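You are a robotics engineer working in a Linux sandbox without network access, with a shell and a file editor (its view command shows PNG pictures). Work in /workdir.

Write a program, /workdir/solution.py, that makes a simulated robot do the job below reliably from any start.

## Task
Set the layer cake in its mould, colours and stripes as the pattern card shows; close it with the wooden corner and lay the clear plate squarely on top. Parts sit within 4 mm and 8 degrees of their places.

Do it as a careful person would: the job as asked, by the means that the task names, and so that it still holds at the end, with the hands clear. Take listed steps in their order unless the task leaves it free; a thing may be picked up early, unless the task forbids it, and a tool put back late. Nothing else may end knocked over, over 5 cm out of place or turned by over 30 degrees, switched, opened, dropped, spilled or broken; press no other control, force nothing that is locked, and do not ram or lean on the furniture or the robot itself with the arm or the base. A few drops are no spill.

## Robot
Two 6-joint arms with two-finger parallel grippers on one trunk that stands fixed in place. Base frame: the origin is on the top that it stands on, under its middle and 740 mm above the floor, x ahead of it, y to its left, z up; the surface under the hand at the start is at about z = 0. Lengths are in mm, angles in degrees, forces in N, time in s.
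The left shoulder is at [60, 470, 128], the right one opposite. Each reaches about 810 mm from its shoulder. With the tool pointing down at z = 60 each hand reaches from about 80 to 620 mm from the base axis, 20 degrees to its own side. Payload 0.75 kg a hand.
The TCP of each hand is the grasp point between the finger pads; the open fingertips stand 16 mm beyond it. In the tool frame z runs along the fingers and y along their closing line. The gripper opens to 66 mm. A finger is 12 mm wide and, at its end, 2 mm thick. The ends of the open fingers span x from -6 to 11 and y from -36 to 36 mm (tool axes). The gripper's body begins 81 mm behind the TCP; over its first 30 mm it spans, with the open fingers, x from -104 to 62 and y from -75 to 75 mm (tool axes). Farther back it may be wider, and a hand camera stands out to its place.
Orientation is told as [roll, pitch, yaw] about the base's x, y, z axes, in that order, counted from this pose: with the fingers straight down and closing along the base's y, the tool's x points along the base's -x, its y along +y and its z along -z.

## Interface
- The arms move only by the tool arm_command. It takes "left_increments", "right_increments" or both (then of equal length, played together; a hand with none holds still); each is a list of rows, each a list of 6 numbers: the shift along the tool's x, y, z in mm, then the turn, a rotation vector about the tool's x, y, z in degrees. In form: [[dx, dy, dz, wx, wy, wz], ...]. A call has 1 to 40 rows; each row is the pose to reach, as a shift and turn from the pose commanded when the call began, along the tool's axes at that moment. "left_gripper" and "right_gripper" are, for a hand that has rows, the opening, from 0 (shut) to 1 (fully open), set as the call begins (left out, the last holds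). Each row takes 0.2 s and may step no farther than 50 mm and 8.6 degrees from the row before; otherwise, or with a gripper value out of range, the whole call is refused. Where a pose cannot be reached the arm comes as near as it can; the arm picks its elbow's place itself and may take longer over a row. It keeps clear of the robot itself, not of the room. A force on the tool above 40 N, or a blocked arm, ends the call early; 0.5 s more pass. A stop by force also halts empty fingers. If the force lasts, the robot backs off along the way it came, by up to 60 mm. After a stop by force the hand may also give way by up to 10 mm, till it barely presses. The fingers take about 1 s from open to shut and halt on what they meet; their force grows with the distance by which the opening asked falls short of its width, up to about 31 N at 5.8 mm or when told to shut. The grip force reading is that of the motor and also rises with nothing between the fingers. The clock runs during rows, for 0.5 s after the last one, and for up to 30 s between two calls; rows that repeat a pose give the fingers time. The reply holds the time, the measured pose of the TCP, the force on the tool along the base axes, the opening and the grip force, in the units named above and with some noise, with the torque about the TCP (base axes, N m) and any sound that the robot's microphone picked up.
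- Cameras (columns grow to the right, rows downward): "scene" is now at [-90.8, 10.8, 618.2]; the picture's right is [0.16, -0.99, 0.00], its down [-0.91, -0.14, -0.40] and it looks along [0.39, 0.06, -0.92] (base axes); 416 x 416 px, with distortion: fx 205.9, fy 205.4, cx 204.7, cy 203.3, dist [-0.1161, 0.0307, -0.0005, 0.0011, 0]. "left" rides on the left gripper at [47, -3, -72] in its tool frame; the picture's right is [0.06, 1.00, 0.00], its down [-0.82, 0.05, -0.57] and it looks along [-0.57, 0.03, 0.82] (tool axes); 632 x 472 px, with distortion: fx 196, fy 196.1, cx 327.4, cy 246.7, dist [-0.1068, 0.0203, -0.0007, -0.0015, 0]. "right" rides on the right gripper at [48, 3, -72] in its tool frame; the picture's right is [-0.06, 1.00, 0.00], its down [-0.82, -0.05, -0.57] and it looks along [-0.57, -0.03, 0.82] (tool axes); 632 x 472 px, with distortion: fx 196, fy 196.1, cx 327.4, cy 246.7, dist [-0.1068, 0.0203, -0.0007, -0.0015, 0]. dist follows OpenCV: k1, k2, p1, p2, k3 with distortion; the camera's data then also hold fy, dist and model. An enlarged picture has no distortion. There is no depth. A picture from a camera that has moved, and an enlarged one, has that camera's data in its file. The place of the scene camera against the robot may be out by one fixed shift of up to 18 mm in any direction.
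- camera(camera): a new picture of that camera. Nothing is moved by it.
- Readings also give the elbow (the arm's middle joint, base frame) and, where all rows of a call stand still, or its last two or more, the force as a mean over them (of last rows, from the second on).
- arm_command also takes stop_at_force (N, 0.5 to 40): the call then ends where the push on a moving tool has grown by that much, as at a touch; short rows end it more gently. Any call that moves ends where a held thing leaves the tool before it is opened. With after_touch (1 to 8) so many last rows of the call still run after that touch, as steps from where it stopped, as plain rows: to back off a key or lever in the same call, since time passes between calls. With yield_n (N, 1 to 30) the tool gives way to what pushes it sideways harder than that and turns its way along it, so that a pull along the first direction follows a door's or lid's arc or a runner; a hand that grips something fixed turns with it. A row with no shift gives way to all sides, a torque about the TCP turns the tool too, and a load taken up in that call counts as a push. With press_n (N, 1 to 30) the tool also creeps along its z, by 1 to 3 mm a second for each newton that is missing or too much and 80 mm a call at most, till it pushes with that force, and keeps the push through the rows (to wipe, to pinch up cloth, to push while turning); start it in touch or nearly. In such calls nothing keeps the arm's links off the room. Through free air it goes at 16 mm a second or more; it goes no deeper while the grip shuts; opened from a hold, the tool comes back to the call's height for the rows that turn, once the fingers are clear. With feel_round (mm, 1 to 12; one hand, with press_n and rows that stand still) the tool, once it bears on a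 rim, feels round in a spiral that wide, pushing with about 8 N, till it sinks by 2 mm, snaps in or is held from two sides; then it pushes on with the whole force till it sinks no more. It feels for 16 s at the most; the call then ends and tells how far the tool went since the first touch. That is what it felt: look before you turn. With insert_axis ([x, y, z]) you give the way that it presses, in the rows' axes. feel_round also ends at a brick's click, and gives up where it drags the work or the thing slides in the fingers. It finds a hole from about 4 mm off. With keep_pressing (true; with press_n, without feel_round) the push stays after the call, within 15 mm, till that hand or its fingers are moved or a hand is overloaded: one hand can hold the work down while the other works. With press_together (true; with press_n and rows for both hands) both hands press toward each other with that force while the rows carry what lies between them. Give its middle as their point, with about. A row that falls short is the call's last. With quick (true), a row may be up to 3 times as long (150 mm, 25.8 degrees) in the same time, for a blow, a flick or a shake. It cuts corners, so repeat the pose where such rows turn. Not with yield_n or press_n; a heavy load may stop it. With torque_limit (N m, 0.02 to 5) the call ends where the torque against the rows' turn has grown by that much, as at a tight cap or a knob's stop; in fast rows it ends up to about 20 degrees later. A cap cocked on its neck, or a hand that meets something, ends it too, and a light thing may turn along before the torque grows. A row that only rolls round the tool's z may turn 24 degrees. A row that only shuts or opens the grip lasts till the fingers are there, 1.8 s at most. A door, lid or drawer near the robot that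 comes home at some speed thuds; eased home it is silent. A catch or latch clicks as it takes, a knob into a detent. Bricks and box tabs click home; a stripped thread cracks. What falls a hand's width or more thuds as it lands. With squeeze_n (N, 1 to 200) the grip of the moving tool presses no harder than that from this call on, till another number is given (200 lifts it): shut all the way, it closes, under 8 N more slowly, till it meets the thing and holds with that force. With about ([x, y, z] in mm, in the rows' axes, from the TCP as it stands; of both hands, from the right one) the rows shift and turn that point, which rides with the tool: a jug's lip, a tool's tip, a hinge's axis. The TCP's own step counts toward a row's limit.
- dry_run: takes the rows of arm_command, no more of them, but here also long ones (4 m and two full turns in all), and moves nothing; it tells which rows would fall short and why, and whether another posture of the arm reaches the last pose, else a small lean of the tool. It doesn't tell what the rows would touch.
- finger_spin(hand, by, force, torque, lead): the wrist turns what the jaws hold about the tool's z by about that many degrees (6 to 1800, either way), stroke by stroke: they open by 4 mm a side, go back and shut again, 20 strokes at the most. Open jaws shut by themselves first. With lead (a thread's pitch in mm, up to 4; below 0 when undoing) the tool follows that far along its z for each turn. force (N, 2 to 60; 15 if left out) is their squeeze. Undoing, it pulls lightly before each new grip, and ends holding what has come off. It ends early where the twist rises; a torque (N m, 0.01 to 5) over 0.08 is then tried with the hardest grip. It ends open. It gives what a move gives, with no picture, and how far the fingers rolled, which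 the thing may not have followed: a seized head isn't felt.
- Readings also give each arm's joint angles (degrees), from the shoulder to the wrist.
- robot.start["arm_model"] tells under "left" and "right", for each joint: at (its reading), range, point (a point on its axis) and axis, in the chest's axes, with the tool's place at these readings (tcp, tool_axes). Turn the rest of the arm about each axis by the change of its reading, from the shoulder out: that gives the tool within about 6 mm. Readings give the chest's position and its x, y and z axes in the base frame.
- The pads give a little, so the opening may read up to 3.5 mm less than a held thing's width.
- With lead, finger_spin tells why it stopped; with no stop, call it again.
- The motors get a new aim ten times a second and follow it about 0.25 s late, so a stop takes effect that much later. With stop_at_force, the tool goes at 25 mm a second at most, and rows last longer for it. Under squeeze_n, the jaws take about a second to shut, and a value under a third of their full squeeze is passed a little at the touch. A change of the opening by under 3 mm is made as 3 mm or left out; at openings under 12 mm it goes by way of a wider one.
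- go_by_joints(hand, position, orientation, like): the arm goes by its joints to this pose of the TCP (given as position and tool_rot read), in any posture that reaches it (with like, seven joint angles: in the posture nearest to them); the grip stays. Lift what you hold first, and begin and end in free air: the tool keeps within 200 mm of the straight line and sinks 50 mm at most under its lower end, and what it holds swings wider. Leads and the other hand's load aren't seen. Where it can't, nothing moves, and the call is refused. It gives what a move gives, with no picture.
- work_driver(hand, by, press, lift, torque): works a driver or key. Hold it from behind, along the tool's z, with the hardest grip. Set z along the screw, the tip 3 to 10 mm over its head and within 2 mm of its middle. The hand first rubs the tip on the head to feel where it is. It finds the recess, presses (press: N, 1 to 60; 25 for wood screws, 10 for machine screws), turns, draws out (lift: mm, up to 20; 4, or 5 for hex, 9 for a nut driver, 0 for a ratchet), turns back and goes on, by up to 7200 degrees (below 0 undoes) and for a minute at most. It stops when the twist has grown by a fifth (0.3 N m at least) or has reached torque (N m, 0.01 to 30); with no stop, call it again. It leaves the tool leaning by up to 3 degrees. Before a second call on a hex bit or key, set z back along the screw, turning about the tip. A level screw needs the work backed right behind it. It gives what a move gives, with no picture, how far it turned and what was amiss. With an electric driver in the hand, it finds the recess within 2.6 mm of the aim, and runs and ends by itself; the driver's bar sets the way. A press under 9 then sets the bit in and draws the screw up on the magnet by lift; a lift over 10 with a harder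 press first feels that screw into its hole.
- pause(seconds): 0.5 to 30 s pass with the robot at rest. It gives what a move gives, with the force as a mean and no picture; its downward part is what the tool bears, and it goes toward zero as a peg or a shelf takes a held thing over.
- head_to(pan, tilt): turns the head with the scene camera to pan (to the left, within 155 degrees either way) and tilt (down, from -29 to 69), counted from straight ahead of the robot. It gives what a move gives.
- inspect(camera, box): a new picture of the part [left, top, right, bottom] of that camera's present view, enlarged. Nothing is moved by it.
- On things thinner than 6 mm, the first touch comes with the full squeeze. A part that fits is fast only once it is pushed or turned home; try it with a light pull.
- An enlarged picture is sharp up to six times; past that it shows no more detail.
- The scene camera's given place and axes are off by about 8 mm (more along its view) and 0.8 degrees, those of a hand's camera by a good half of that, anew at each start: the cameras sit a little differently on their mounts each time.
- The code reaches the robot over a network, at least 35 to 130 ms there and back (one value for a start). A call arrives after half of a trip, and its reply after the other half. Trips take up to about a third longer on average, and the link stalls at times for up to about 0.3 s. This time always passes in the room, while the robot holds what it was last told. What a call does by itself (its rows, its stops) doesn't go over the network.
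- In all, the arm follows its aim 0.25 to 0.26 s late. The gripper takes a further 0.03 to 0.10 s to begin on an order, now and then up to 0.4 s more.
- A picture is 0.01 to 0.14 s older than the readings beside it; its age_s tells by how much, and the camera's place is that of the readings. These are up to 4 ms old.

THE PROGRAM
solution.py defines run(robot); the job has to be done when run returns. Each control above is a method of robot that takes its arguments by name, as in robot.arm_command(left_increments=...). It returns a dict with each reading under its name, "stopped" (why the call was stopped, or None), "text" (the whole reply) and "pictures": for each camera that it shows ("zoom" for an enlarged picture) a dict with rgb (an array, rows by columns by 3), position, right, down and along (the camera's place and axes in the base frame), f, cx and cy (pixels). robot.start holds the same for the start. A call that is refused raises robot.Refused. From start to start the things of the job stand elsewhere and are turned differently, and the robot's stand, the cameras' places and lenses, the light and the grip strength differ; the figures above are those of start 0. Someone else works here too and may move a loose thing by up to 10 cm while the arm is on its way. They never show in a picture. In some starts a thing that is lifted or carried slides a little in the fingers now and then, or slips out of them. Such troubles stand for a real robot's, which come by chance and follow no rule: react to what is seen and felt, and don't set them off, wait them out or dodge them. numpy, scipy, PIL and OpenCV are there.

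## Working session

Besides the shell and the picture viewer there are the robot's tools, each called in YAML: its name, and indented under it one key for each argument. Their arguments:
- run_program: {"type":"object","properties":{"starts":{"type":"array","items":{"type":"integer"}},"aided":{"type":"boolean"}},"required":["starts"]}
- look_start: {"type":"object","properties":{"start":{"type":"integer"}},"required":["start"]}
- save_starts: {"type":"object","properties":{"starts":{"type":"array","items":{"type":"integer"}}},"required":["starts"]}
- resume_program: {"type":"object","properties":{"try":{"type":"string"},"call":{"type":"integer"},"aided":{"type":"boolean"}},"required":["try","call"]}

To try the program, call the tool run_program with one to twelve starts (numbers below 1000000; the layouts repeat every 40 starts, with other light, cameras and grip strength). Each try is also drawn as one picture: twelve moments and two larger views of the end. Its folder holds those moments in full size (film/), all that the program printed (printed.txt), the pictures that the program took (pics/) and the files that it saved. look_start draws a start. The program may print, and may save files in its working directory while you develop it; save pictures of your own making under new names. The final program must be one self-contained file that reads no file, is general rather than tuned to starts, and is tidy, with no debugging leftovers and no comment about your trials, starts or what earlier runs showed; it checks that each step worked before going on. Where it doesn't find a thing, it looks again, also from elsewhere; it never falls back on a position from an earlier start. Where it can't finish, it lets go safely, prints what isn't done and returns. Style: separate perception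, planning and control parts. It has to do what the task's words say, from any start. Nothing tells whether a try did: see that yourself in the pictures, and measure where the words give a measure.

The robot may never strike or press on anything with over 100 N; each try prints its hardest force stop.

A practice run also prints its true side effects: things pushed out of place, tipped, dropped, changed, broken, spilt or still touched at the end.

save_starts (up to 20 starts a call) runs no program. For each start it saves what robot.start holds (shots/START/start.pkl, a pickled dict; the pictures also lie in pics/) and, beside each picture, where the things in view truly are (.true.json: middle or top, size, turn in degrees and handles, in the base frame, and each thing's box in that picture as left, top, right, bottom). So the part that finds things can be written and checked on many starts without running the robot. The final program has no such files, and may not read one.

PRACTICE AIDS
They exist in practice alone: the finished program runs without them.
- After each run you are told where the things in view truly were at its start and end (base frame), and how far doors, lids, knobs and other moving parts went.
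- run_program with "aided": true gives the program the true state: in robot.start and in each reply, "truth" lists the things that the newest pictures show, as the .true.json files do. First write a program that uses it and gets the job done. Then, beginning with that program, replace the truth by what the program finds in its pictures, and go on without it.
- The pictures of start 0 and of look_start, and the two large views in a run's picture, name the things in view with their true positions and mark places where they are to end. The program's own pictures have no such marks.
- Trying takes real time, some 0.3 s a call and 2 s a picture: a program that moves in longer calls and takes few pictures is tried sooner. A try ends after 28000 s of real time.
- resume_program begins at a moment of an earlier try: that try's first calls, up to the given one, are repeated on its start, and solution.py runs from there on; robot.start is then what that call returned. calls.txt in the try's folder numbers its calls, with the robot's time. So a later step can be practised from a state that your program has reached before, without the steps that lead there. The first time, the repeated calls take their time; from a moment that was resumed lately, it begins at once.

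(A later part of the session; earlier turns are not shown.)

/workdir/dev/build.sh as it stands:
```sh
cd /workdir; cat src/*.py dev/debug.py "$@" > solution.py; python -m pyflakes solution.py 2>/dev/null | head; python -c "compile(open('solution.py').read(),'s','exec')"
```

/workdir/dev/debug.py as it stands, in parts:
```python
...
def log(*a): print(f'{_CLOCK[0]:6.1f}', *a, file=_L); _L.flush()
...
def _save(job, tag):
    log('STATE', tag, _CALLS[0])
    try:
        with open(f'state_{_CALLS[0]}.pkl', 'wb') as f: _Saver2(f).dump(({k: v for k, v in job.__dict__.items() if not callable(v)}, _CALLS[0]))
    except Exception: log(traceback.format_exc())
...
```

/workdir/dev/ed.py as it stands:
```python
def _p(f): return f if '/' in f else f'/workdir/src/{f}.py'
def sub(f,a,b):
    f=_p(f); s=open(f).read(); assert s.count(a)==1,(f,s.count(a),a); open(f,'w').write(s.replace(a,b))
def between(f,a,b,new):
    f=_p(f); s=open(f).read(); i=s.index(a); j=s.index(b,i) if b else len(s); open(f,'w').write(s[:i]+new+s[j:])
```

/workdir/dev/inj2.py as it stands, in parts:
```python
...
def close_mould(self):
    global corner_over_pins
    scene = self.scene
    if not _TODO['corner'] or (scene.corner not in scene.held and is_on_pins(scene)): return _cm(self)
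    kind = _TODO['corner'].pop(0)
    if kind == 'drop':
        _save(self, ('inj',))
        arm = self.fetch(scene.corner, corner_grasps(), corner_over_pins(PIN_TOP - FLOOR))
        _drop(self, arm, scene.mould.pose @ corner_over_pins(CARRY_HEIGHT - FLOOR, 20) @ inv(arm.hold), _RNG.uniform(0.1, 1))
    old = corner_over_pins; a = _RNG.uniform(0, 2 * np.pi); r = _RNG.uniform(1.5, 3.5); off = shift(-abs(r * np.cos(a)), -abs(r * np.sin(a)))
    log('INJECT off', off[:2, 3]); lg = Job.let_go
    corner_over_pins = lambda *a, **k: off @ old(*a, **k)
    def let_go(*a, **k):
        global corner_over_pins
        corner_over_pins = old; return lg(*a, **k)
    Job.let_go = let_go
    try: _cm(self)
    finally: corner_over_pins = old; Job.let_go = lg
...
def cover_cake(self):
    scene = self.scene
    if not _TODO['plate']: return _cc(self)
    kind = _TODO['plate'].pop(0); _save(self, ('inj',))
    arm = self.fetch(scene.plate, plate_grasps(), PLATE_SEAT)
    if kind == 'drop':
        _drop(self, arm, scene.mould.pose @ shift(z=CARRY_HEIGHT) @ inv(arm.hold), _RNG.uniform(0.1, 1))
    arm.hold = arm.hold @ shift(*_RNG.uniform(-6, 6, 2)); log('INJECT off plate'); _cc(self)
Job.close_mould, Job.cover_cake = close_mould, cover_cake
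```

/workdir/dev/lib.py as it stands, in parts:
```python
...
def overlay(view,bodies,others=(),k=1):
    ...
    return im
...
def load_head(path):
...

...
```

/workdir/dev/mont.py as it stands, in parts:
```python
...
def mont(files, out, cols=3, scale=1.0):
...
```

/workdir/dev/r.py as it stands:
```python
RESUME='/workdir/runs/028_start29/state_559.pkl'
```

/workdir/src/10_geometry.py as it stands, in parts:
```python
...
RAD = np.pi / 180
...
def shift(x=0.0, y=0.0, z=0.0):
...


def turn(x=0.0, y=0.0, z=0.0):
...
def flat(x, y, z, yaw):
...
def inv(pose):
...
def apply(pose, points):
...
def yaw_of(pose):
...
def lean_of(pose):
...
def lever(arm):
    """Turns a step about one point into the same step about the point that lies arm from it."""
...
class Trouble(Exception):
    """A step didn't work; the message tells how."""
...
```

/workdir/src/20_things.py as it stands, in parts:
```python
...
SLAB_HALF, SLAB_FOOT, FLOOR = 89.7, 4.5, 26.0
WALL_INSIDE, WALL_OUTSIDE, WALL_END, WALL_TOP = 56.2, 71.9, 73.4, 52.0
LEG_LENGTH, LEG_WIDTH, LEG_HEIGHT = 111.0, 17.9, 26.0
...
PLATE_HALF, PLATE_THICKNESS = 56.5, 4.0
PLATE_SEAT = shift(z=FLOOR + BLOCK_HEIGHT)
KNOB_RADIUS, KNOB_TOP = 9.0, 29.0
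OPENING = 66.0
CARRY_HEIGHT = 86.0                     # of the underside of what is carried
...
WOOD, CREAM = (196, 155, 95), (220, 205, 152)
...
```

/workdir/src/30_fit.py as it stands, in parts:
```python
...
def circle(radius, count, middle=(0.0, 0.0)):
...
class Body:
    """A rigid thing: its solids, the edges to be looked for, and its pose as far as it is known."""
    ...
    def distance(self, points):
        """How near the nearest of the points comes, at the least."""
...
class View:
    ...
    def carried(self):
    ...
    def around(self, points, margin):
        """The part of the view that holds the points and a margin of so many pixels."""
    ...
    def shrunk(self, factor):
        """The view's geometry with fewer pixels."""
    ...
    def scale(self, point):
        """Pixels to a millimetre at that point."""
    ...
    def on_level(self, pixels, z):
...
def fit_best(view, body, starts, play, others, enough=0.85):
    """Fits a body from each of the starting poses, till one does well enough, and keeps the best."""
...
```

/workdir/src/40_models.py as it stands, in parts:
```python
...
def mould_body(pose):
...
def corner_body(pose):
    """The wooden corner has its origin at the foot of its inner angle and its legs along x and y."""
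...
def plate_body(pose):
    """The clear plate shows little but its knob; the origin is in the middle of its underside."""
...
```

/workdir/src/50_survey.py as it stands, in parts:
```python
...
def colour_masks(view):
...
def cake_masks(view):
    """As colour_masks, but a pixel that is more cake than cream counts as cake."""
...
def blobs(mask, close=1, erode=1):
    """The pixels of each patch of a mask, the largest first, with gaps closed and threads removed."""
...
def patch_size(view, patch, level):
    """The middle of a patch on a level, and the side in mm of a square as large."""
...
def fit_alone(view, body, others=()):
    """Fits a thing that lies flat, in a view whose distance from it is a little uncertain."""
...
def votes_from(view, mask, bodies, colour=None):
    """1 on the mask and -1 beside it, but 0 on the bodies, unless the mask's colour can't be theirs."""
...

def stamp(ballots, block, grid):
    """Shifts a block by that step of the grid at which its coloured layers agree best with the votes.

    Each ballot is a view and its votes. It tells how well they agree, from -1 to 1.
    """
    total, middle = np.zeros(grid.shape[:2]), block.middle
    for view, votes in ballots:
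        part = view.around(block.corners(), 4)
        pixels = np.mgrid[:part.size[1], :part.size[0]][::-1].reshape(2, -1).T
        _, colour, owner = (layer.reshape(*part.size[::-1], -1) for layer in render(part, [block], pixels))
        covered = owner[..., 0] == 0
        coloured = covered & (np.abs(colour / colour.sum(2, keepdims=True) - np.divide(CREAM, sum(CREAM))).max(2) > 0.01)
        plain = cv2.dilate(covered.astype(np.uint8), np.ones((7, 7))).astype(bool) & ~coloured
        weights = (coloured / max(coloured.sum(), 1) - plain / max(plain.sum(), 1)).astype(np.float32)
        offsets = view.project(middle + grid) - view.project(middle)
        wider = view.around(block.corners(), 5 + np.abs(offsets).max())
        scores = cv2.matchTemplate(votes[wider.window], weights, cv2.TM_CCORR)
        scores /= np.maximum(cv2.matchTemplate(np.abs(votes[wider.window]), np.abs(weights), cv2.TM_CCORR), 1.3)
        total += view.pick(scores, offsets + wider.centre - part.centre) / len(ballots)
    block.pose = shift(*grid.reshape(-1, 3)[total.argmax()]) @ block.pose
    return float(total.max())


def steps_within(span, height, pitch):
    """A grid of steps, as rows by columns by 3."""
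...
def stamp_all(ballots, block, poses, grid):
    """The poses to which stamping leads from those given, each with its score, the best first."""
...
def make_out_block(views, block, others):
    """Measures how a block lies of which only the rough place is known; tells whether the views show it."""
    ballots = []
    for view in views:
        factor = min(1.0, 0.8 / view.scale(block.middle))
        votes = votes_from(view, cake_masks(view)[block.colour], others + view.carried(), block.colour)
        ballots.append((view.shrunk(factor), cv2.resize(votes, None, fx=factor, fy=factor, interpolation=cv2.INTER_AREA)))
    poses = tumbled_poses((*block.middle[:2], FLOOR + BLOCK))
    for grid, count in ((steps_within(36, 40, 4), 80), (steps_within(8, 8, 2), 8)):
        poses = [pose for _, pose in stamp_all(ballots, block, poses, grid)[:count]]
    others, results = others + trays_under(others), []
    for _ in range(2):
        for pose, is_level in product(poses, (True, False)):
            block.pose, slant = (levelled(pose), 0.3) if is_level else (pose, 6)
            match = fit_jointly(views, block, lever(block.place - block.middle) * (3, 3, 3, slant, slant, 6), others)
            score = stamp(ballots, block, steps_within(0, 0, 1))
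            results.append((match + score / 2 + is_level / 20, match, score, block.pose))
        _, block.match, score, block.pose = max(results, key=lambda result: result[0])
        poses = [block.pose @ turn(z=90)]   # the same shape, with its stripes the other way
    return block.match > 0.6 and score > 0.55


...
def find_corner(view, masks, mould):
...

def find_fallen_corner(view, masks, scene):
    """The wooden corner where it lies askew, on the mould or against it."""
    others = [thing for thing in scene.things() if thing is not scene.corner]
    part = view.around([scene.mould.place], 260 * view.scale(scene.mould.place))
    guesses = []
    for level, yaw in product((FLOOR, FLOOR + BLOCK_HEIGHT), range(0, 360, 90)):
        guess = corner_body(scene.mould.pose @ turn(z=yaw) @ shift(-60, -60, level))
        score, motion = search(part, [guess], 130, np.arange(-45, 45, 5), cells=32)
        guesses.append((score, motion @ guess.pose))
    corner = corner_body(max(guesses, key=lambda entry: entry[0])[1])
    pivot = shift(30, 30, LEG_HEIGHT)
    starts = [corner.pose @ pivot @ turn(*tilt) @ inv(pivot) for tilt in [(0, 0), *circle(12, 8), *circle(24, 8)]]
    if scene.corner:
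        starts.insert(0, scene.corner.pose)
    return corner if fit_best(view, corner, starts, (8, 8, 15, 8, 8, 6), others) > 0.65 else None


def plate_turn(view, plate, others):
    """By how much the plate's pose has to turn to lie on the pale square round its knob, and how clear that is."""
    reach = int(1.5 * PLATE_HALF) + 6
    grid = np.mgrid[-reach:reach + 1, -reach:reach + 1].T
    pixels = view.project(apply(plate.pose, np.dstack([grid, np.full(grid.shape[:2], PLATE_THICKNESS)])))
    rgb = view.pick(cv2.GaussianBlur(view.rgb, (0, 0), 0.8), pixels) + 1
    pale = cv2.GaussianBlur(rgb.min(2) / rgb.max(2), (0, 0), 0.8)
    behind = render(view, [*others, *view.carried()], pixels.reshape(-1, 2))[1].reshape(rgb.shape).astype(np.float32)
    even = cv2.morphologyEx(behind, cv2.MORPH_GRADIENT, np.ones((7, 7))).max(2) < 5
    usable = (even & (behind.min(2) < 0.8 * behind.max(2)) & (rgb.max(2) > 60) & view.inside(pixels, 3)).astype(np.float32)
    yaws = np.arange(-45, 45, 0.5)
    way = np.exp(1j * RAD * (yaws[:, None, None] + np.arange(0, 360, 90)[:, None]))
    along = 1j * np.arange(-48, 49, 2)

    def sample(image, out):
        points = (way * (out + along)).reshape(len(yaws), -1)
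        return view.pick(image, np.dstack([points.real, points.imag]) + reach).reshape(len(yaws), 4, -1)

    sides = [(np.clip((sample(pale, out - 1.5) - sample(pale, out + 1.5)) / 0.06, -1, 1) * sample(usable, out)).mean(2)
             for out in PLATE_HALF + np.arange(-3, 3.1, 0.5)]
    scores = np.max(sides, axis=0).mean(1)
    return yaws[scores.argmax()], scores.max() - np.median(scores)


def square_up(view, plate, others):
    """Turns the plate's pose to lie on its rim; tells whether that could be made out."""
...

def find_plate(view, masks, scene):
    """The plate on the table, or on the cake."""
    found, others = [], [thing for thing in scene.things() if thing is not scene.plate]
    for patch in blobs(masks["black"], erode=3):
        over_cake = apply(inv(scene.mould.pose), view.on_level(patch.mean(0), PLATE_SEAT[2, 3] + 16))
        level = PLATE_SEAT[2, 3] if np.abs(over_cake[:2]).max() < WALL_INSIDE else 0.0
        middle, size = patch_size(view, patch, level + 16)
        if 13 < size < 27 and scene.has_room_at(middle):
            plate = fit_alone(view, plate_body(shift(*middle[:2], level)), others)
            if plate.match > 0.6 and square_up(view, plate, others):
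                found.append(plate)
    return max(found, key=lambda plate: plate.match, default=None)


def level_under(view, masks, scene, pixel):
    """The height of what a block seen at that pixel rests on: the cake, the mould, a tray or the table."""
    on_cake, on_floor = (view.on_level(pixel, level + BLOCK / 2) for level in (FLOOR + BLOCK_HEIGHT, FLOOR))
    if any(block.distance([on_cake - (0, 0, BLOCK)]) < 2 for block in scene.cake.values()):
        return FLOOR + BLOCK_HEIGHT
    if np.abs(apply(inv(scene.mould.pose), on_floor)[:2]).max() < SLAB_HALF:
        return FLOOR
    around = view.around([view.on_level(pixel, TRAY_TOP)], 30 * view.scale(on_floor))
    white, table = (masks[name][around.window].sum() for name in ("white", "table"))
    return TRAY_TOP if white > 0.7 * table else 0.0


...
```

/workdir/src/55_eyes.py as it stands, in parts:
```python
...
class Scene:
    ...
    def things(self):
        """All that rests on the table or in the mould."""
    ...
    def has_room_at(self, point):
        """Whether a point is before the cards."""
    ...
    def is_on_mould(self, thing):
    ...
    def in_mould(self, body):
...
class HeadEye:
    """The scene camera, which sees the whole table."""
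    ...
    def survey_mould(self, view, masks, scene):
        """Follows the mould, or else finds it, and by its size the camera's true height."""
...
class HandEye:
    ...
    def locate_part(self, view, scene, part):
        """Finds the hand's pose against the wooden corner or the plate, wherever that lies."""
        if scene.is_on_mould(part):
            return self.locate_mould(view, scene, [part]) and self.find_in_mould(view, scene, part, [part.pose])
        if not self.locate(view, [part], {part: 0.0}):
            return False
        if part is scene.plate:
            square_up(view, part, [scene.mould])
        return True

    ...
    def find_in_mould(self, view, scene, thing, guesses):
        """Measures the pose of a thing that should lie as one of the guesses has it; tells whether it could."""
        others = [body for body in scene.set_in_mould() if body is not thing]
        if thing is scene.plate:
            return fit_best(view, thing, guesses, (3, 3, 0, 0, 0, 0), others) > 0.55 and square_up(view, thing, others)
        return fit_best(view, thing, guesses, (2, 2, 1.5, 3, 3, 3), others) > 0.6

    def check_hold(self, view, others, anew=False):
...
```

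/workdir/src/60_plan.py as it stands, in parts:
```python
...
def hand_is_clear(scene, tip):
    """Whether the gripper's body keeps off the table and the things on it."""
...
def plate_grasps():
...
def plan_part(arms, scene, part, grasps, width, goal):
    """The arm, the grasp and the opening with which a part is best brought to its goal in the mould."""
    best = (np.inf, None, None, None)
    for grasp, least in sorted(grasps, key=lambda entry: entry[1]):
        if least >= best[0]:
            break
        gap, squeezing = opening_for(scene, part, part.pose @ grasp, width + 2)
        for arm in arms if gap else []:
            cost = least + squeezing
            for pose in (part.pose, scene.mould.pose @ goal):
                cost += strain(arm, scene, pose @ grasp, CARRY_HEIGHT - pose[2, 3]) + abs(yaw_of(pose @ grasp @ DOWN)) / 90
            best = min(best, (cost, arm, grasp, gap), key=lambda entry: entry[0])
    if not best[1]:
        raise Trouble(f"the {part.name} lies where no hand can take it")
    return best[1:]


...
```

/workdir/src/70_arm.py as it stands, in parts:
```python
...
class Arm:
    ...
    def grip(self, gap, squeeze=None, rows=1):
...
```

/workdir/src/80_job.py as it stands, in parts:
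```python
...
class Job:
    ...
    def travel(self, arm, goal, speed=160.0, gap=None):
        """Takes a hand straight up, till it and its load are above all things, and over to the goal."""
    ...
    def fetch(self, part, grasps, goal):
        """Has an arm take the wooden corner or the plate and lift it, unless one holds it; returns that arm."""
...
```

View /workdir/runs/029_start29/film.png

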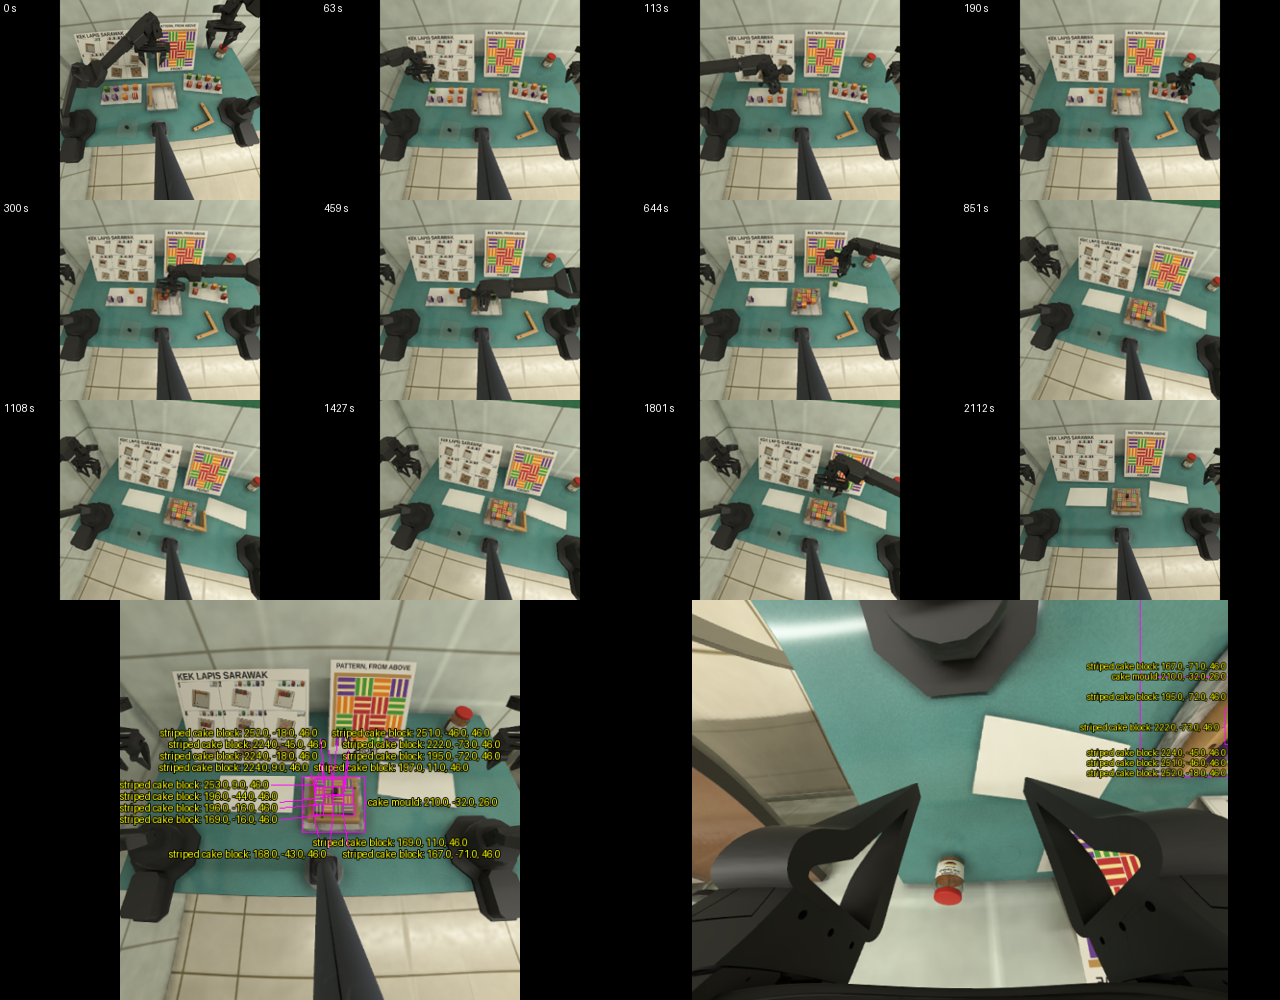

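```bash
cd /workdir; cat > /tmp/e.py <<'E'
exec(open('dev/ed.py').read())
between('50_survey', "def find_fallen_corner(", "def plate_turn(", '''def find_fallen_corner(view, masks, scene):
    """The wooden corner where it lies askew, on the mould or against it."""
    others = [thing for thing in scene.things() if thing is not scene.corner]
    walls = Body("walls", scene.mould.pose, [solid for solid in scene.mould.solids if solid.paint == WOOD])
    votes = votes_from(view, masks["wood"], [walls, *view.carried(), *(body for body in others if body.colour == "orange")])
    tilts = [(0, 0), *circle(12, 6), *circle(24, 10), *circle(36, 12)]
    for patch in blobs(votes > 0, close=3, erode=7)[:3]:
        middle, size = patch_size(view, patch, FLOOR + LEG_HEIGHT / 2)
        if size < 25 or not scene.has_room_at(middle):
            continue
        corner = corner_body(np.eye(4))
        poses = [shift(*middle) @ turn(*tilt) @ turn(z=yaw) @ shift(*-corner.middle)
                 for tilt in tilts for yaw in range(0, 360, 10)]
        ballots = [ballot(view, votes, 0.4 / view.scale(middle))]
        for grid, count in ((steps_within(72, 0, 4), 60), (steps_within(8, 0, 2), 8)):
            poses = [pose for _, pose in stamp_all(ballots, corner, poses, grid)[:count]]
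        way = view.pose[:3, 3] - middle
        starts = [shift(*way * rise / way[2]) @ pose for pose in poses for rise in (-15, 25)]
        if fit_best(view, corner, starts, lever(corner.place - corner.middle) * (8, 8, 20, 8, 8, 6), others) > 0.65:
            return corner
    return None


''')
sub('50_survey', '''    ballots = []
    for view in views:
        factor = min(1.0, 0.8 / view.scale(block.middle))
        votes = votes_from(view, cake_masks(view)[block.colour], others + view.carried(), block.colour)
        ballots.append((view.shrunk(factor), cv2.resize(votes, None, fx=factor, fy=factor, interpolation=cv2.INTER_AREA)))
''', '''    ballots = []
    for view in views:
        votes = votes_from(view, cake_masks(view)[block.colour], others + view.carried(), block.colour)
        ballots.append(ballot(view, votes, 0.8 / view.scale(block.middle)))
''')
sub('50_survey', '''def stamp(ballots, block, grid):''', '''def ballot(view, votes, factor):
    """A view and its votes, made smaller by the factor if that is below 1."""
    factor = min(1.0, factor)
    return view.shrunk(factor), cv2.resize(votes, None, fx=factor, fy=factor, interpolation=cv2.INTER_AREA)


def stamp(ballots, block, grid):''')
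E
python /tmp/e.py; cd dev; sed -n 60,80p lib.py; cat > t20.py <<'E'
from lib import *
import time
ims=[]
for a in sys.argv[1:]:
    r,n=a.split(':'); v,sc=load_head(f'../runs/{r}/looks/{n}')
    sc.corner=sc.corner if False else None; sc.held=set(); sc.closed=False
    sc.mould.solids=mould_body(sc.mould.pose).solids
    m=colour_masks(v); H=HeadEye(None); H.survey_mould(v,m,sc)
    t=time.time(); c0=find_corner(v,m,sc.mould); c=find_fallen_corner(v,m,sc)
    if c: p=sc.in_mould(c); print(a,bool(c0),p[:3,3],'lean',round(lean_of(p),1),'yaw',round(yaw_of(p),1),'level',round(c.level,1),round(c.match,2),round(time.time()-t,1))
    else: print(a,bool(c0),None,round(time.time()-t,1))
    pv=v.around([sc.mould.place],230*v.scale(sc.mould.place))
    ims.append(cv2.resize(overlay(pv,[c or sc.mould],sc.things() if c else ()),(420,420)))
mont(ims,'/workdir/view/a.png',3,1)
E
python t20.py 029_start29:005 029_start29:010 029_start29:011 029_start29:012 029_start29:018 029_start29:019
```

```text
    v=View(dict(rgb=d['rgb'],f=d['f'],cx=d['centre'][0],cy=d['centre'][1],position=P[:3,3],right=P[:3,0],down=P[:3,1],along=P[:3,2])); v.read=d['read']
    return v,repaint(_Loader(open(path+'scene.pkl','rb')).load())

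def load_w(path):
    d=pickle.load(open('/workdir/runs/'+path+'w.pkl','rb')); d['after']=None
    P=d['pose']; v=View(dict(rgb=d['rgb'],f=d['f'],cx=d['centre'][0],cy=d['centre'][1],position=P[:3,3],right=P[:3,0],down=P[:3,1],along=P[:3,2]))
    R=[mkbody(s,d['gap']) for s in d['riders']]
    B=[mkbody(s) for s in d['bodies']]
    if len(R)>1: B=[b for b in B if len(b.edges)!=len(R[1].edges) or b.colour]
    v.carry(R[0])
    return v,B,R,d
def shown(v,bodies):
    px=np.mgrid[:v.size[1]:2,:v.size[0]:2][::-1].reshape(2,-1).T
    c=render(v,bodies,px)[1].reshape(len(range(0,v.size[1],2)),-1,3)
    return cv2.resize(c[...,::-1].astype(np.uint8),tuple(v.size))
029_start29:005 False [ -57.97 -196.36    4.07] lean 11.8 yaw 10.9 level -0.5 1.0 4.4
029_start29:010 False [ -64.7  -132.04    6.9 ] lean 24.0 yaw 6.3 level -1.1 1.0 4.2
029_start29:011 False [ -64.34 -132.13    4.89] lean 24.0 yaw 6.4 level -3.1 0.98 3.7
029_start29:012 False [ -64.76 -132.16    8.33] lean 23.9 yaw 6.3 level 0.5 1.0 3.1
029_start29:018 False [ -64.61 -132.09    6.59] lean 24.0 yaw 6.3 level -1.4 0.99 3.3
029_start29:019 False [ -64.21 -132.21    4.6 ] lean 24.0 yaw 6.3 level -3.4 0.99 3.9
```

View /workdir/view/a.png

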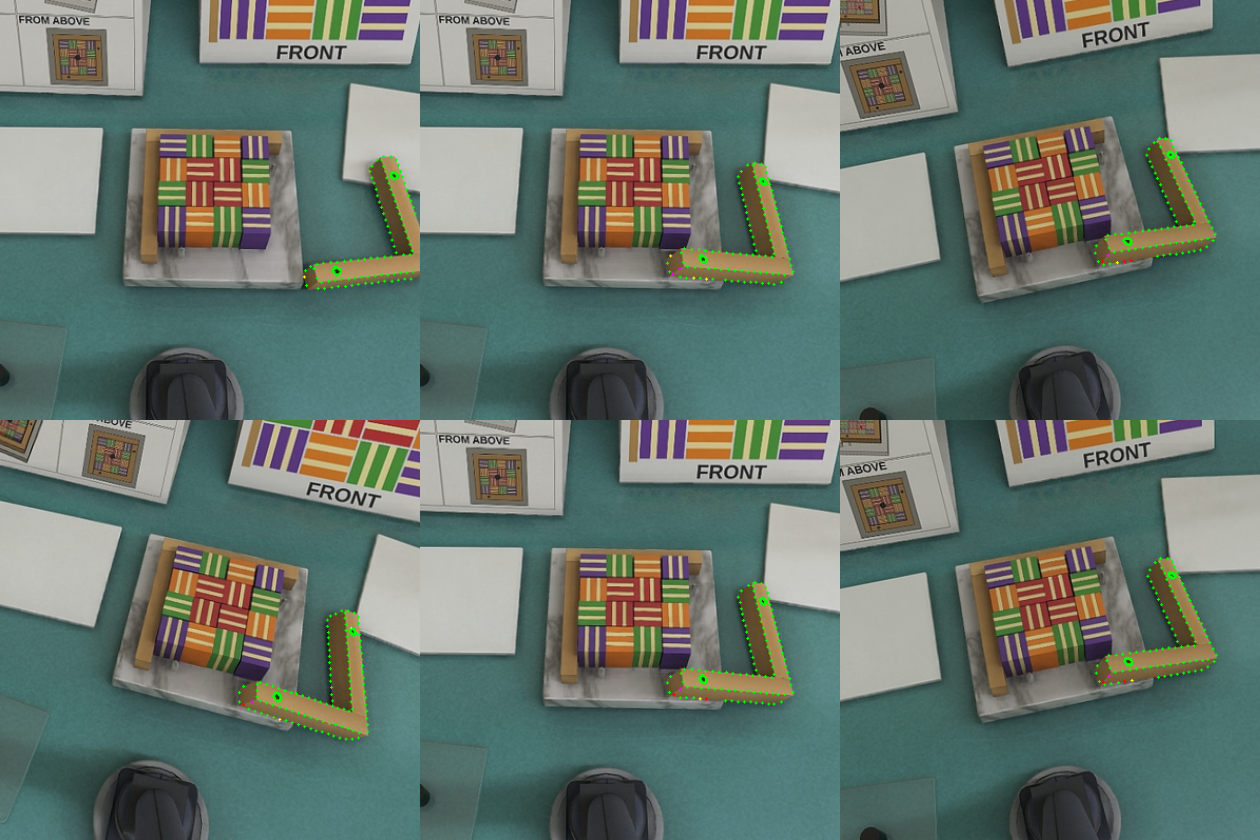

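```bash
cd /workdir; sed -i "s/r = _RNG.uniform(1.5, 3.5)/r = _RNG.uniform(2.5, 4.5)/; s/shift(\*_RNG.uniform(-6, 6, 2))/shift(*_RNG.uniform(3, 6, 2) * _RNG.choice([-1, 1], 2))/; s/_RNG.uniform(0.1, 1))/_RNG.uniform(0.55, 1))/g" dev/inj2.py; sh dev/build.sh dev/r.py dev/inj2.py; cat > dev/pv.sh <<'E'
grep -E "INJECT|TROUBLE|STOPPED|KEY|SET|STATE|MAKEOUT|RELAY|PUSH|Traceback" /workdir/runs/$1*/log.txt | grep -v "injected drop\|'inj'" | cut -c1-${2:-130} | head -${3:-70}
E
```

```text
(no output)
```

resume_program:
  try: "028_start29"
  call: 559

```text
start 29: the program ran to its end; ended at 1139 s after 295 calls; force stops 0; side effects: none; picture: runs/030_start29/film.png
truly, at the start (base frame, mm): cake mould middle [210.0, -32.0, 26.0], turned -92.0 degrees; striped cake block middle [218.0, 254.0, 27.0], turned 5.0 degrees; striped cake block middle [298.0, -419.0, 27.0], turned -96.0 degrees; striped cake block middle [282.0, 127.0, 27.0], turned -93.0 degrees; striped cake block middle [220.0, 317.0, 27.0], turned 8.0 degrees; striped cake block middle [283.0, 190.0, 27.0], turned -88.0 degrees; striped cake block middle [259.0, -282.0, 27.0], turned -105.0 degrees; striped cake block middle [216.0, 128.0, 27.0], turned 3.0 degrees; striped cake block middle [324.0, -295.0, 27.0], turned -3.0 degrees; striped cake block middle [337.0, -234.0, 27.0], turned -108.0 degrees; striped cake block middle [233.0, -405.0, 27.0], turned -108.0 degrees; striped cake block middle [272.0, -220.0, 27.0], turned -15.0 degrees; striped cake block middle [311.0, -357.0, 27.0], turned -102.0 degrees; striped cake block middle [284.0, 253.0, 27.0], turned -83.0 degrees; striped cake block middle [217.0, 191.0, 27.0], turned -83.0 degrees; striped cake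 block middle [286.0, 316.0, 27.0], turned -86.0 degrees
truly, at the end (base frame, mm): cake mould middle [210.0, -32.0, 26.0], turned -92.0 degrees; striped cake block middle [170.0, 12.0, 46.0], turned -2.0 degrees; striped cake block middle [197.0, 11.0, 46.0], turned -92.0 degrees; striped cake block middle [224.0, 9.0, 46.0], turned 179.0 degrees; striped cake block middle [167.0, -71.0, 46.0], turned -92.0 degrees; striped cake block middle [194.0, -72.0, 46.0], turned 178.0 degrees; striped cake block middle [224.0, -18.0, 46.0], turned -92.0 degrees; striped cake block middle [196.0, -44.0, 46.0], turned -92.0 degrees; striped cake block middle [221.0, -74.0, 46.0], turned 88.0 degrees; striped cake block middle [168.0, -43.0, 46.0], turned 178.0 degrees; striped cake block middle [196.0, -16.0, 46.0], turned -2.0 degrees; striped cake block middle [224.0, -45.0, 46.0], turned -2.0 degrees; striped cake block middle [169.0, -16.0, 46.0], turned -92.0 degrees; striped cake block middle [253.0, 9.0, 46.0], turned -92.0 degrees; striped cake block middle [251.0, -46.0, 46.0], turned 88.0 degrees; striped cake block middle [252.0, -18.0, 46.0], turned -2.0 degrees
Looking again, as injected drop.
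Looking again, as injected drop.
Looking again, as injected drop.
Looking again, as injected drop.
Looking again, as the plate isn't where it was.
Looking again, as the plate isn't where it was.
Looking again, as the plate isn't where it was.
Looking again, as the plate isn't where it was.
The cake is set, closed and covered.
```

```bash
sh /workdir/dev/pv.sh 030
```

```text
 758.7 INJECT drop wooden corner 0.63 [ 141.21 -290.03   86.07] in mould [ -72.73 -246.21   86.07]
 793.0 INJECT drop wooden corner 0.56 [ 145.24 -175.33   90.94] in mould [ -71.13 -131.58   90.94]
 803.9 INJECT off [-1.54 -4.12]
 803.9 STATE ('close_mould',) 610
 813.6   SET wooden corner 1 [ -69.59 -134.98    5.87] lean 22.6 yaw 7.5 m=0.93/121
 815.8   SET wooden corner 1 [ -69.61 -135.43    6.53] lean 22.2 yaw 7.4 m=0.99/139
 817.5   SET wooden corner 1 [ -69.64 -135.52    6.65] lean 22.4 yaw 7.2 m=0.95/224
 845.3   SET wooden corner 1 [-55.52 -56.97  31.97] lean 14.3 yaw -0.2 m=0.94/117
 845.3 INJECT off [-1.86 -3.13]
 845.3 STATE ('close_mould',) 642
 848.5   SET wooden corner 1 [-55.8  -57.12  32.31] lean 13.7 yaw -0.0 m=1.00/138
 850.4   SET wooden corner 1 [-56.08 -57.27  32.79] lean 13.1 yaw 0.0 m=0.99/195
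 852.2   SET wooden corner 1 [-55.86 -57.18  32.71] lean 13.6 yaw -0.0 m=1.00/213
 872.0   SET wooden corner 1 [-56.03 -55.31  25.82] lean 0.9 yaw -0.4 m=0.99/101
 903.0 INJECT drop plate 0.65 [220.05 108.68  81.35] in mould [ -2.87 154.08  81.35]
 936.1 INJECT drop plate 0.73 [220.53 -19.76  83.28] in mould [ 0.53 25.84 83.28]
 977.1   SET plate 1 [ 0.44 24.71 66.  ] lean 0.0 yaw 0.0 m=0.80/30
 978.8   SET plate 1 [ 0.5  24.75 66.  ] lean 0.0 yaw 0.5 m=0.77/30
 980.7   SET plate 1 [ 1.1  24.73 66.  ] lean 0.0 yaw 0.5 m=0.76/37
 986.2 INJECT off plate
 986.2 STATE ('cover_cake',) 743
 996.2   SET plate 1 [ 3.79  4.6  66.  ] lean 0.0 yaw 0.0 m=0.81/28
 996.2 STATE ('cover_cake',) 754
 999.3   SET plate 1 [ 3.86  4.71 66.  ] lean 0.0 yaw 0.0 m=0.83/29
1001.0   SET plate 1 [ 4.13  4.66 66.  ] lean 0.0 yaw 1.5 m=0.79/29
1002.5   SET plate 0 [ 4.4   4.74 66.  ] lean 0.0 yaw 1.5 m=0.76/33
1002.5 TROUBLE the plate isn't where it was
1013.8 STATE ('cover_cake',) 769
1023.9   SET plate 1 [ 3.92  4.65 66.  ] lean 0.0 yaw -0.2 m=0.84/31
1025.7   SET plate 1 [ 4.23  4.67 66.  ] lean 0.0 yaw 1.3 m=0.79/29
1027.5   SET plate 0 [ 4.4   4.62 66.  ] lean 0.0 yaw 1.3 m=0.77/35
1027.5 TROUBLE the plate isn't where it was
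1037.9 STATE ('cover_cake',) 783
1048.2   SET plate 1 [ 3.97  4.67 66.  ] lean 0.0 yaw -0.2 m=0.81/31
1049.8   SET plate 1 [ 4.25  4.67 66.  ] lean 0.0 yaw 1.8 m=0.79/29
1051.7   SET plate 0 [ 4.52  4.73 66.  ] lean 0.0 yaw 1.8 m=0.76/33
1051.7 TROUBLE the plate isn't where it was
1061.9 STATE ('cover_cake',) 797
1071.6   SET plate 1 [ 4.    4.69 66.  ] lean 0.0 yaw -0.2 m=0.86/29
1073.3   SET plate 1 [ 4.22  4.6  66.  ] lean 0.0 yaw 1.3 m=0.81/27
1075.2   SET plate 0 [ 4.48  4.66 66.  ] lean 0.0 yaw 1.3 m=0.81/36
1075.2 TROUBLE the plate isn't where it was
1085.5 STATE ('cover_cake',) 811
1096.0   SET plate 1 [ 3.94  4.64 66.  ] lean 0.0 yaw -0.2 m=0.81/32
1097.8   SET plate 1 [ 4.28  4.68 66.  ] lean 0.0 yaw 0.8 m=0.79/29
1099.8   SET plate 1 [ 4.46  4.72 66.  ] lean 0.0 yaw -0.2 m=0.79/34
1129.4   SET plate 1 [ 0.56 -1.   66.  ] lean 0.0 yaw 0.0 m=0.76/30
```

```bash
cd /workdir; cat > /tmp/e.py <<'E'
exec(open('dev/ed.py').read())
sub('55_eyes', """        if thing is scene.plate:
            return fit_best(view, thing, guesses, (3, 3, 0, 0, 0, 0), others) > 0.55 and square_up(view, thing, others)
        return fit_best(view, thing, guesses, (2, 2, 1.5, 3, 3, 3), others) > 0.6
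""", """        if thing is not scene.plate:
            return fit_best(view, thing, guesses, (2, 2, 1.5, 3, 3, 3), others) > 0.6
        fit_best(view, thing, guesses, (3, 3, 0, 0, 0, 0), others)
        square_up(view, thing, others)
        return thing.match > 0.55
""")
E
python /tmp/e.py
cat > dev/inj3.py <<'E'

# ---- fault injection: plate dropped at the mould's edge ----
MOST_STEPS, MOST_MISHAPS = 120, 4
_RNG = np.random.default_rng(int(abs(time.time() * 1000)) % 2 ** 31)
_cc = Job.cover_cake
def cover_cake(self):
    scene = self.scene
    if not _AT: return _cc(self)
    at = _AT.pop(0); _save(self, ('inj',))
    arm = self.fetch(scene.plate, plate_grasps(), PLATE_SEAT)
    self.travel(arm, scene.mould.pose @ flat(at[0], at[1], CARRY_HEIGHT, at[2]) @ inv(arm.hold), speed=90)
    log('INJECT drop plate', at); arm.grip(34, rows=4)
    raise Trouble('injected drop')
Job.cover_cake = cover_cake
E
n=$(grep "STATE ('cover" runs/028_start29/log.txt | awk '{print $NF}'); echo $n; echo "RESUME='/workdir/runs/028_start29/state_$n.pkl'; _AT=[(0,125,10),(-30,95,5),(-10,70,0)]" > dev/r.py; sh dev/build.sh dev/r.py dev/inj3.py
```

```text
588
```

resume_program:
  try: "028_start29"
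  call: 588

```text
start 29: the program ran to its end; ended at 976 s after 127 calls; force stops 0; side effects: none; picture: runs/031_start29/film.png
truly, at the start (base frame, mm): cake mould middle [210.0, -32.0, 26.0], turned -92.0 degrees; striped cake block middle [218.0, 254.0, 27.0], turned 5.0 degrees; striped cake block middle [298.0, -419.0, 27.0], turned -96.0 degrees; striped cake block middle [282.0, 127.0, 27.0], turned -93.0 degrees; striped cake block middle [220.0, 317.0, 27.0], turned 8.0 degrees; striped cake block middle [283.0, 190.0, 27.0], turned -88.0 degrees; striped cake block middle [259.0, -282.0, 27.0], turned -105.0 degrees; striped cake block middle [216.0, 128.0, 27.0], turned 3.0 degrees; striped cake block middle [324.0, -295.0, 27.0], turned -3.0 degrees; striped cake block middle [337.0, -234.0, 27.0], turned -108.0 degrees; striped cake block middle [233.0, -405.0, 27.0], turned -108.0 degrees; striped cake block middle [272.0, -220.0, 27.0], turned -15.0 degrees; striped cake block middle [311.0, -357.0, 27.0], turned -102.0 degrees; striped cake block middle [284.0, 253.0, 27.0], turned -83.0 degrees; striped cake block middle [217.0, 191.0, 27.0], turned -83.0 degrees; striped cake block middle [286.0, 316.0, 27.0], turned -86.0 degrees
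truly, at the end (base frame, mm): cake mould middle [210.0, -32.0, 26.0], turned -92.0 degrees; striped cake block middle [170.0, 11.0, 46.0], turned -2.0 degrees; striped cake block middle [197.0, 11.0, 46.0], turned -92.0 degrees; striped cake block middle [224.0, 9.0, 46.0], turned 179.0 degrees; striped cake block middle [168.0, -71.0, 46.0], turned -92.0 degrees; striped cake block middle [195.0, -72.0, 46.0], turned 178.0 degrees; striped cake block middle [224.0, -18.0, 46.0], turned -92.0 degrees; striped cake block middle [196.0, -44.0, 46.0], turned -92.0 degrees; striped cake block middle [222.0, -72.0, 46.0], turned 89.0 degrees; striped cake block middle [168.0, -43.0, 46.0], turned 178.0 degrees; striped cake block middle [196.0, -16.0, 46.0], turned -2.0 degrees; striped cake block middle [224.0, -45.0, 46.0], turned -2.0 degrees; striped cake block middle [169.0, -16.0, 46.0], turned -92.0 degrees; striped cake block middle [253.0, 9.0, 46.0], turned -92.0 degrees; striped cake block middle [251.0, -46.0, 46.0], turned 89.0 degrees; striped cake block middle [252.0, -18.0, 46.0], turned -2.0 degrees
Looking again, as injected drop.
Looking again, as injected drop.
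Looking again, as the plate can't be found.
Looking again, as the plate can't be found.
Not done: the plate isn't on top.
```

```bash
sh /workdir/dev/pv.sh 031; cd /workdir; ls runs/031_start29/looks | grep head.jpg | tr '\n' ' '; grep -E "look|rim|SURVEY" runs/031_start29/log.txt | cut -c1-150 | head -40
```

```text
 808.8 INJECT drop plate (0, 125, 10)
 849.0 INJECT drop plate (-30, 95, 5)
 916.1 TROUBLE the plate can't be found
 973.0 TROUBLE the plate can't be found
005head.jpg 006head.jpg 011head.jpg 012head.jpg 013head.jpg 019head.jpg 020head.jpg 021head.jpg  793.3  look 1 l ok=1 m=1.00/32 tip [ 43.  163.1  98.4] corr [0.68 1.94 0.99 0.01 0.37 0.12] t=0.1
 793.3    rim [1.   0.74]
 795.0  look 2 l ok=1 m=1.00/37 tip [ 41.5 162.2  39.9] corr [-0.15 -0.07 -1.9   0.17  0.75 -0.23] t=0.1
 795.0    rim [-1.    0.62]
 796.2  look 3 l ok=1 m=1.00/44 tip [ 40.4 161.3  14.8] corr [-0.31  0.01 -0.58 -0.01  0.63 -0.72] t=0.1
 796.2    rim [0.   0.58]
 802.0    rim [0.  0.5]
 821.1 SURVEY 5 0 mould (array([219.7, -45.5,   0. ]), np.float64(-1.3)) loose 0 min match 1 t=1.0 []
 823.6    rim [3.   0.27]
 823.6 SURVEY 6 1 mould (array([218.3, -47.3,   0. ]), np.float64(-1.3)) loose 0 min match 1 t=0.9 []
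 832.7  look 7 l ok=1 m=1.00/29 tip [217.7  77.9  75.1] corr [ 10.05  -7.76 -22.36   7.9    1.39  -4.48] t=0.4
 832.7    rim [-10.5    0.25]
 834.6  look 8 l ok=1 m=1.00/37 tip [206.9  88.4  46.2] corr [-0.61  2.89  3.61  4.09 -0.37 -0.91] t=0.1
 834.6    rim [-1.5   0.26]
 835.9  look 9 l ok=1 m=1.00/45 tip [206.5  93.7  14.9] corr [-0.46  6.27  0.4   1.04 -0.08  0.26] t=0.1
 835.9    rim [2.5  0.26]
 845.7    rim [-3.5   0.24]
 863.0 SURVEY 11 0 mould (array([219.9, -45.5,   0. ]), np.float64(-1.2)) loose 0 min match 1 t=1.0 []
 865.5 SURVEY 12 1 mould (array([218.4, -47.3,   0. ]), np.float64(-1.2)) loose 0 min match 1 t=1.0 []
 868.2 SURVEY 13 2 mould (array([220.7, -43.4,   0. ]), np.float64(-1.2)) loose 0 min match 1 t=1.1 []
 875.9  look 14 r ok=1 m=0.91/847 tip [251.  -40.8 160.4] corr [ 1.02  1.96  0.64 -0.05 -0.18 -0.06] t=0.6
 920.5 SURVEY 19 0 mould (array([219.8, -45.6,   0. ]), np.float64(-1.2)) loose 0 min match 1 t=1.0 []
 923.1 SURVEY 20 1 mould (array([218.5, -47.3,   0. ]), np.float64(-1.2)) loose 0 min match 1 t=0.9 []
 925.6 SURVEY 21 2 mould (array([220.7, -43.5,   0. ]), np.float64(-1.2)) loose 0 min match 1 t=1.1 []
 933.2  look 22 r ok=1 m=0.91/844 tip [250.8 -41.8 160.8] corr [ 0.83  1.79  0.69 -0.07 -0.17 -0.03] t=0.5
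```

```bash
cd /workdir/dev; cat > t21.py <<'E'
from lib import *
import time
ims=[]
for a in sys.argv[1:]:
    r,n=a.split(':'); v,sc=load_head(f'../runs/{r}/looks/{n}')
    sc.plate=None; sc.held=set(); sc.covered=False; sc.corner.solids=corner_body(sc.corner.pose).solids
    m=colour_masks(v); H=HeadEye(None); H.survey_mould(v,m,sc)
    t=time.time(); c=find_plate(v,m,sc)
    if c: p=sc.in_mould(c); print(a,p[:3,3],'up',p[:3,2],'lean',round(lean_of(p),1),'yaw',round(yaw_of(p),1),round(c.match,2),round(time.time()-t,1))
    else: print(a,None,round(time.time()-t,1))
    pv=v.around([sc.mould.pose[:3,3]+(0,50,0)],150*v.scale(sc.mould.place))
    ims.append(cv2.resize(overlay(pv,[c or sc.mould],sc.things() if c else ()),(420,420)))
mont(ims,'/workdir/view/a.png',3,1)
E
python t21.py 031_start29:005 031_start29:006 031_start29:011 031_start29:012 031_start29:013
```

```text
031_start29:005 None 0.0
031_start29:006 [-14.16 133.78  -0.  ] up [ 0. -0.  1.] lean 0.0 yaw 4.4 0.65 0.1
031_start29:011 None 0.0
031_start29:012 None 0.0
031_start29:013 None 0.0
```

View /workdir/view/a.png

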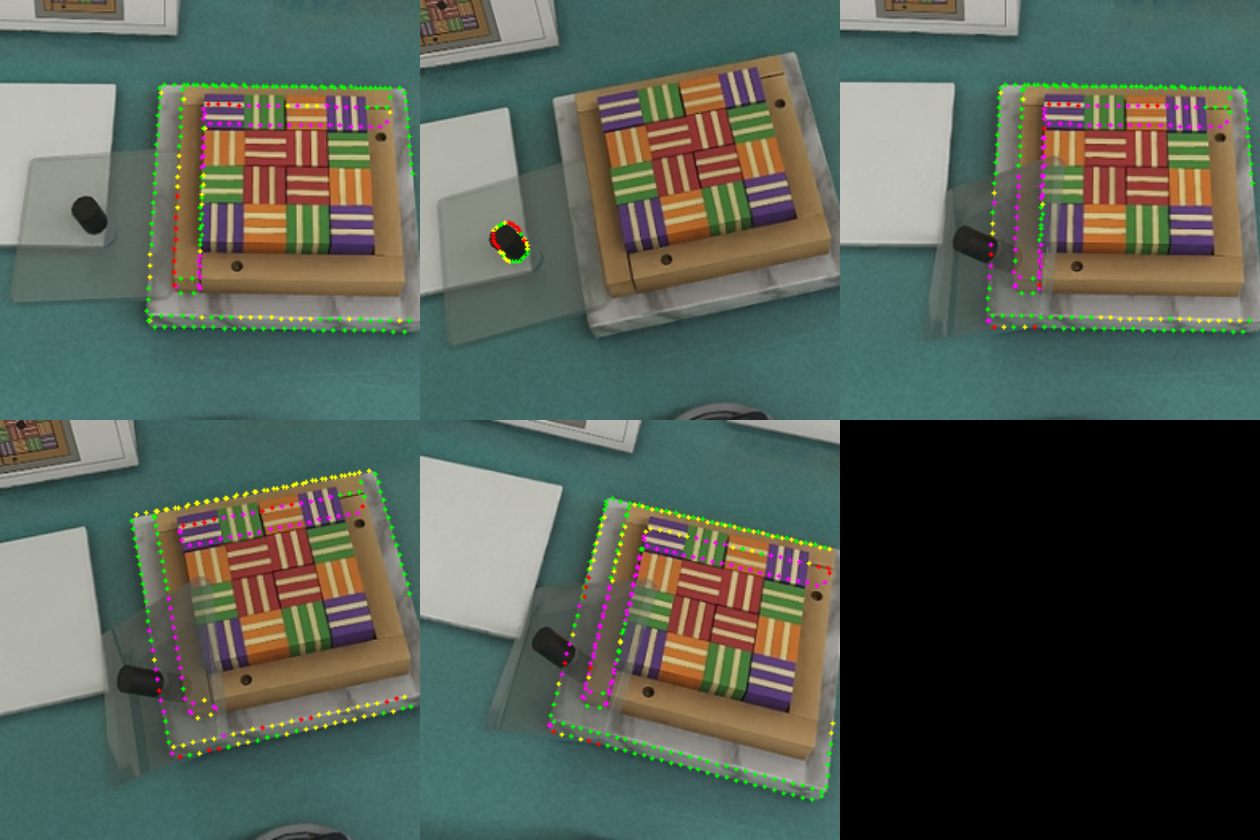

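```bash
cd /workdir; cat > /tmp/e.py <<'E'
exec(open('dev/ed.py').read())
between('50_survey', "def find_plate(view", "def level_under(", '''def fit_leaning_plate(view, pixel, mould, others):
    """The plate whose knob is seen at that pixel, if it has one edge on the table and leans on the mould."""
    def leaning_pose(axes):
        slant = lean_of(axes) * RAD
        knob = view.on_level(pixel, PLATE_HALF * np.sin(slant) + KNOB_MIDDLE * np.cos(slant))
        return shift(*knob - axes[:3, 3]) @ axes @ shift(z=-KNOB_MIDDLE)

    outward = view.on_level(pixel, FLOOR) - mould.place
    heading = np.degrees(np.arctan2(outward[1], outward[0]))
    starts = [leaning_pose(turn(z=heading + aside) @ turn(y=tilt)) for tilt in range(8, 60, 10) for aside in (0, -30, 30)]
    plate = plate_body(starts[0])
    for _ in range(2):
        fit_best(view, plate, starts, lever((0, 0, -KNOB_MIDDLE)) * (2, 2, 0, 5, 5, 0), others, enough=1.0)
        starts = [leaning_pose(plate.pose)]
    return plate


def find_plate(view, masks, scene):
    """The plate on the table, on the cake, or leaning on the mould."""
    found, others = [], [thing for thing in scene.things() if thing is not scene.plate]
    for patch in blobs(masks["black"], erode=3):
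        pixel = patch.mean(0)
        out = np.abs(apply(inv(scene.mould.pose), view.on_level(pixel, PLATE_SEAT[2, 3] + KNOB_MIDDLE))[:2]).max()
        level = PLATE_SEAT[2, 3] if out < WALL_INSIDE else 0.0
        middle, size = patch_size(view, patch, level + KNOB_MIDDLE)
        if 13 < size < 30 and scene.has_room_at(middle):
            plate = fit_alone(view, plate_body(shift(*middle[:2], level)), others)
            if plate.match > 0.6 and square_up(view, plate, others):
                found.append((plate.match, plate))
            if not level and scene.mould.distance([middle]) < 1.4 * PLATE_HALF:
                plate = fit_leaning_plate(view, pixel, scene.mould, others)
                if plate.match > 0.8:
                    found.append((plate.match - 0.1, plate))
    return max(found, key=lambda entry: entry[0], default=(0, None))[1]


''')
sub('20_things', "KNOB_RADIUS, KNOB_TOP = 9.0, 29.0", "KNOB_RADIUS, KNOB_MIDDLE, KNOB_TOP = 9.0, 16.5, 29.0")
sub('55_eyes', "        if scene.is_on_mould(part):\n", "        if scene.is_on_mould(part) and (part is scene.corner or lean_of(part.pose) < 1):\n")
sub('60_plan', """        for arm in arms if gap else []:
            cost = least + squeezing""", """        for arm in arms if gap and hand_is_clear(scene, part.pose @ grasp) else []:
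            cost = least + squeezing""")
E
python /tmp/e.py; cd dev; python t21.py 031_start29:005 031_start29:006 031_start29:011 031_start29:012 031_start29:013 030_start29:$(ls ../runs/030_start29/looks | grep head.jpg | tail -1 | cut -c1-3)
```

```text
031_start29:005 [-17.36 130.09   9.42] up [-0.06  0.16  0.99] lean 9.7 yaw 97.7 1.0 0.8
031_start29:006 [-17.64 130.36   9.21] up [-0.06  0.15  0.99] lean 9.4 yaw 97.9 1.0 0.9
031_start29:011 [-44.45  90.79  27.82] up [-0.12  0.5   0.86] lean 30.8 yaw 112.7 1.0 0.8
031_start29:012 [-44.28  91.36  27.09] up [-0.14  0.47  0.87] lean 29.4 yaw 114.0 1.0 0.8
031_start29:013 [-43.96  90.14  28.16] up [-0.12  0.51  0.85] lean 31.8 yaw 112.7 1.0 0.8
030_start29:074 [ 1.35 -1.29 66.  ] up [-0. -0.  1.] lean 0.0 yaw -0.7 0.93 0.1
```

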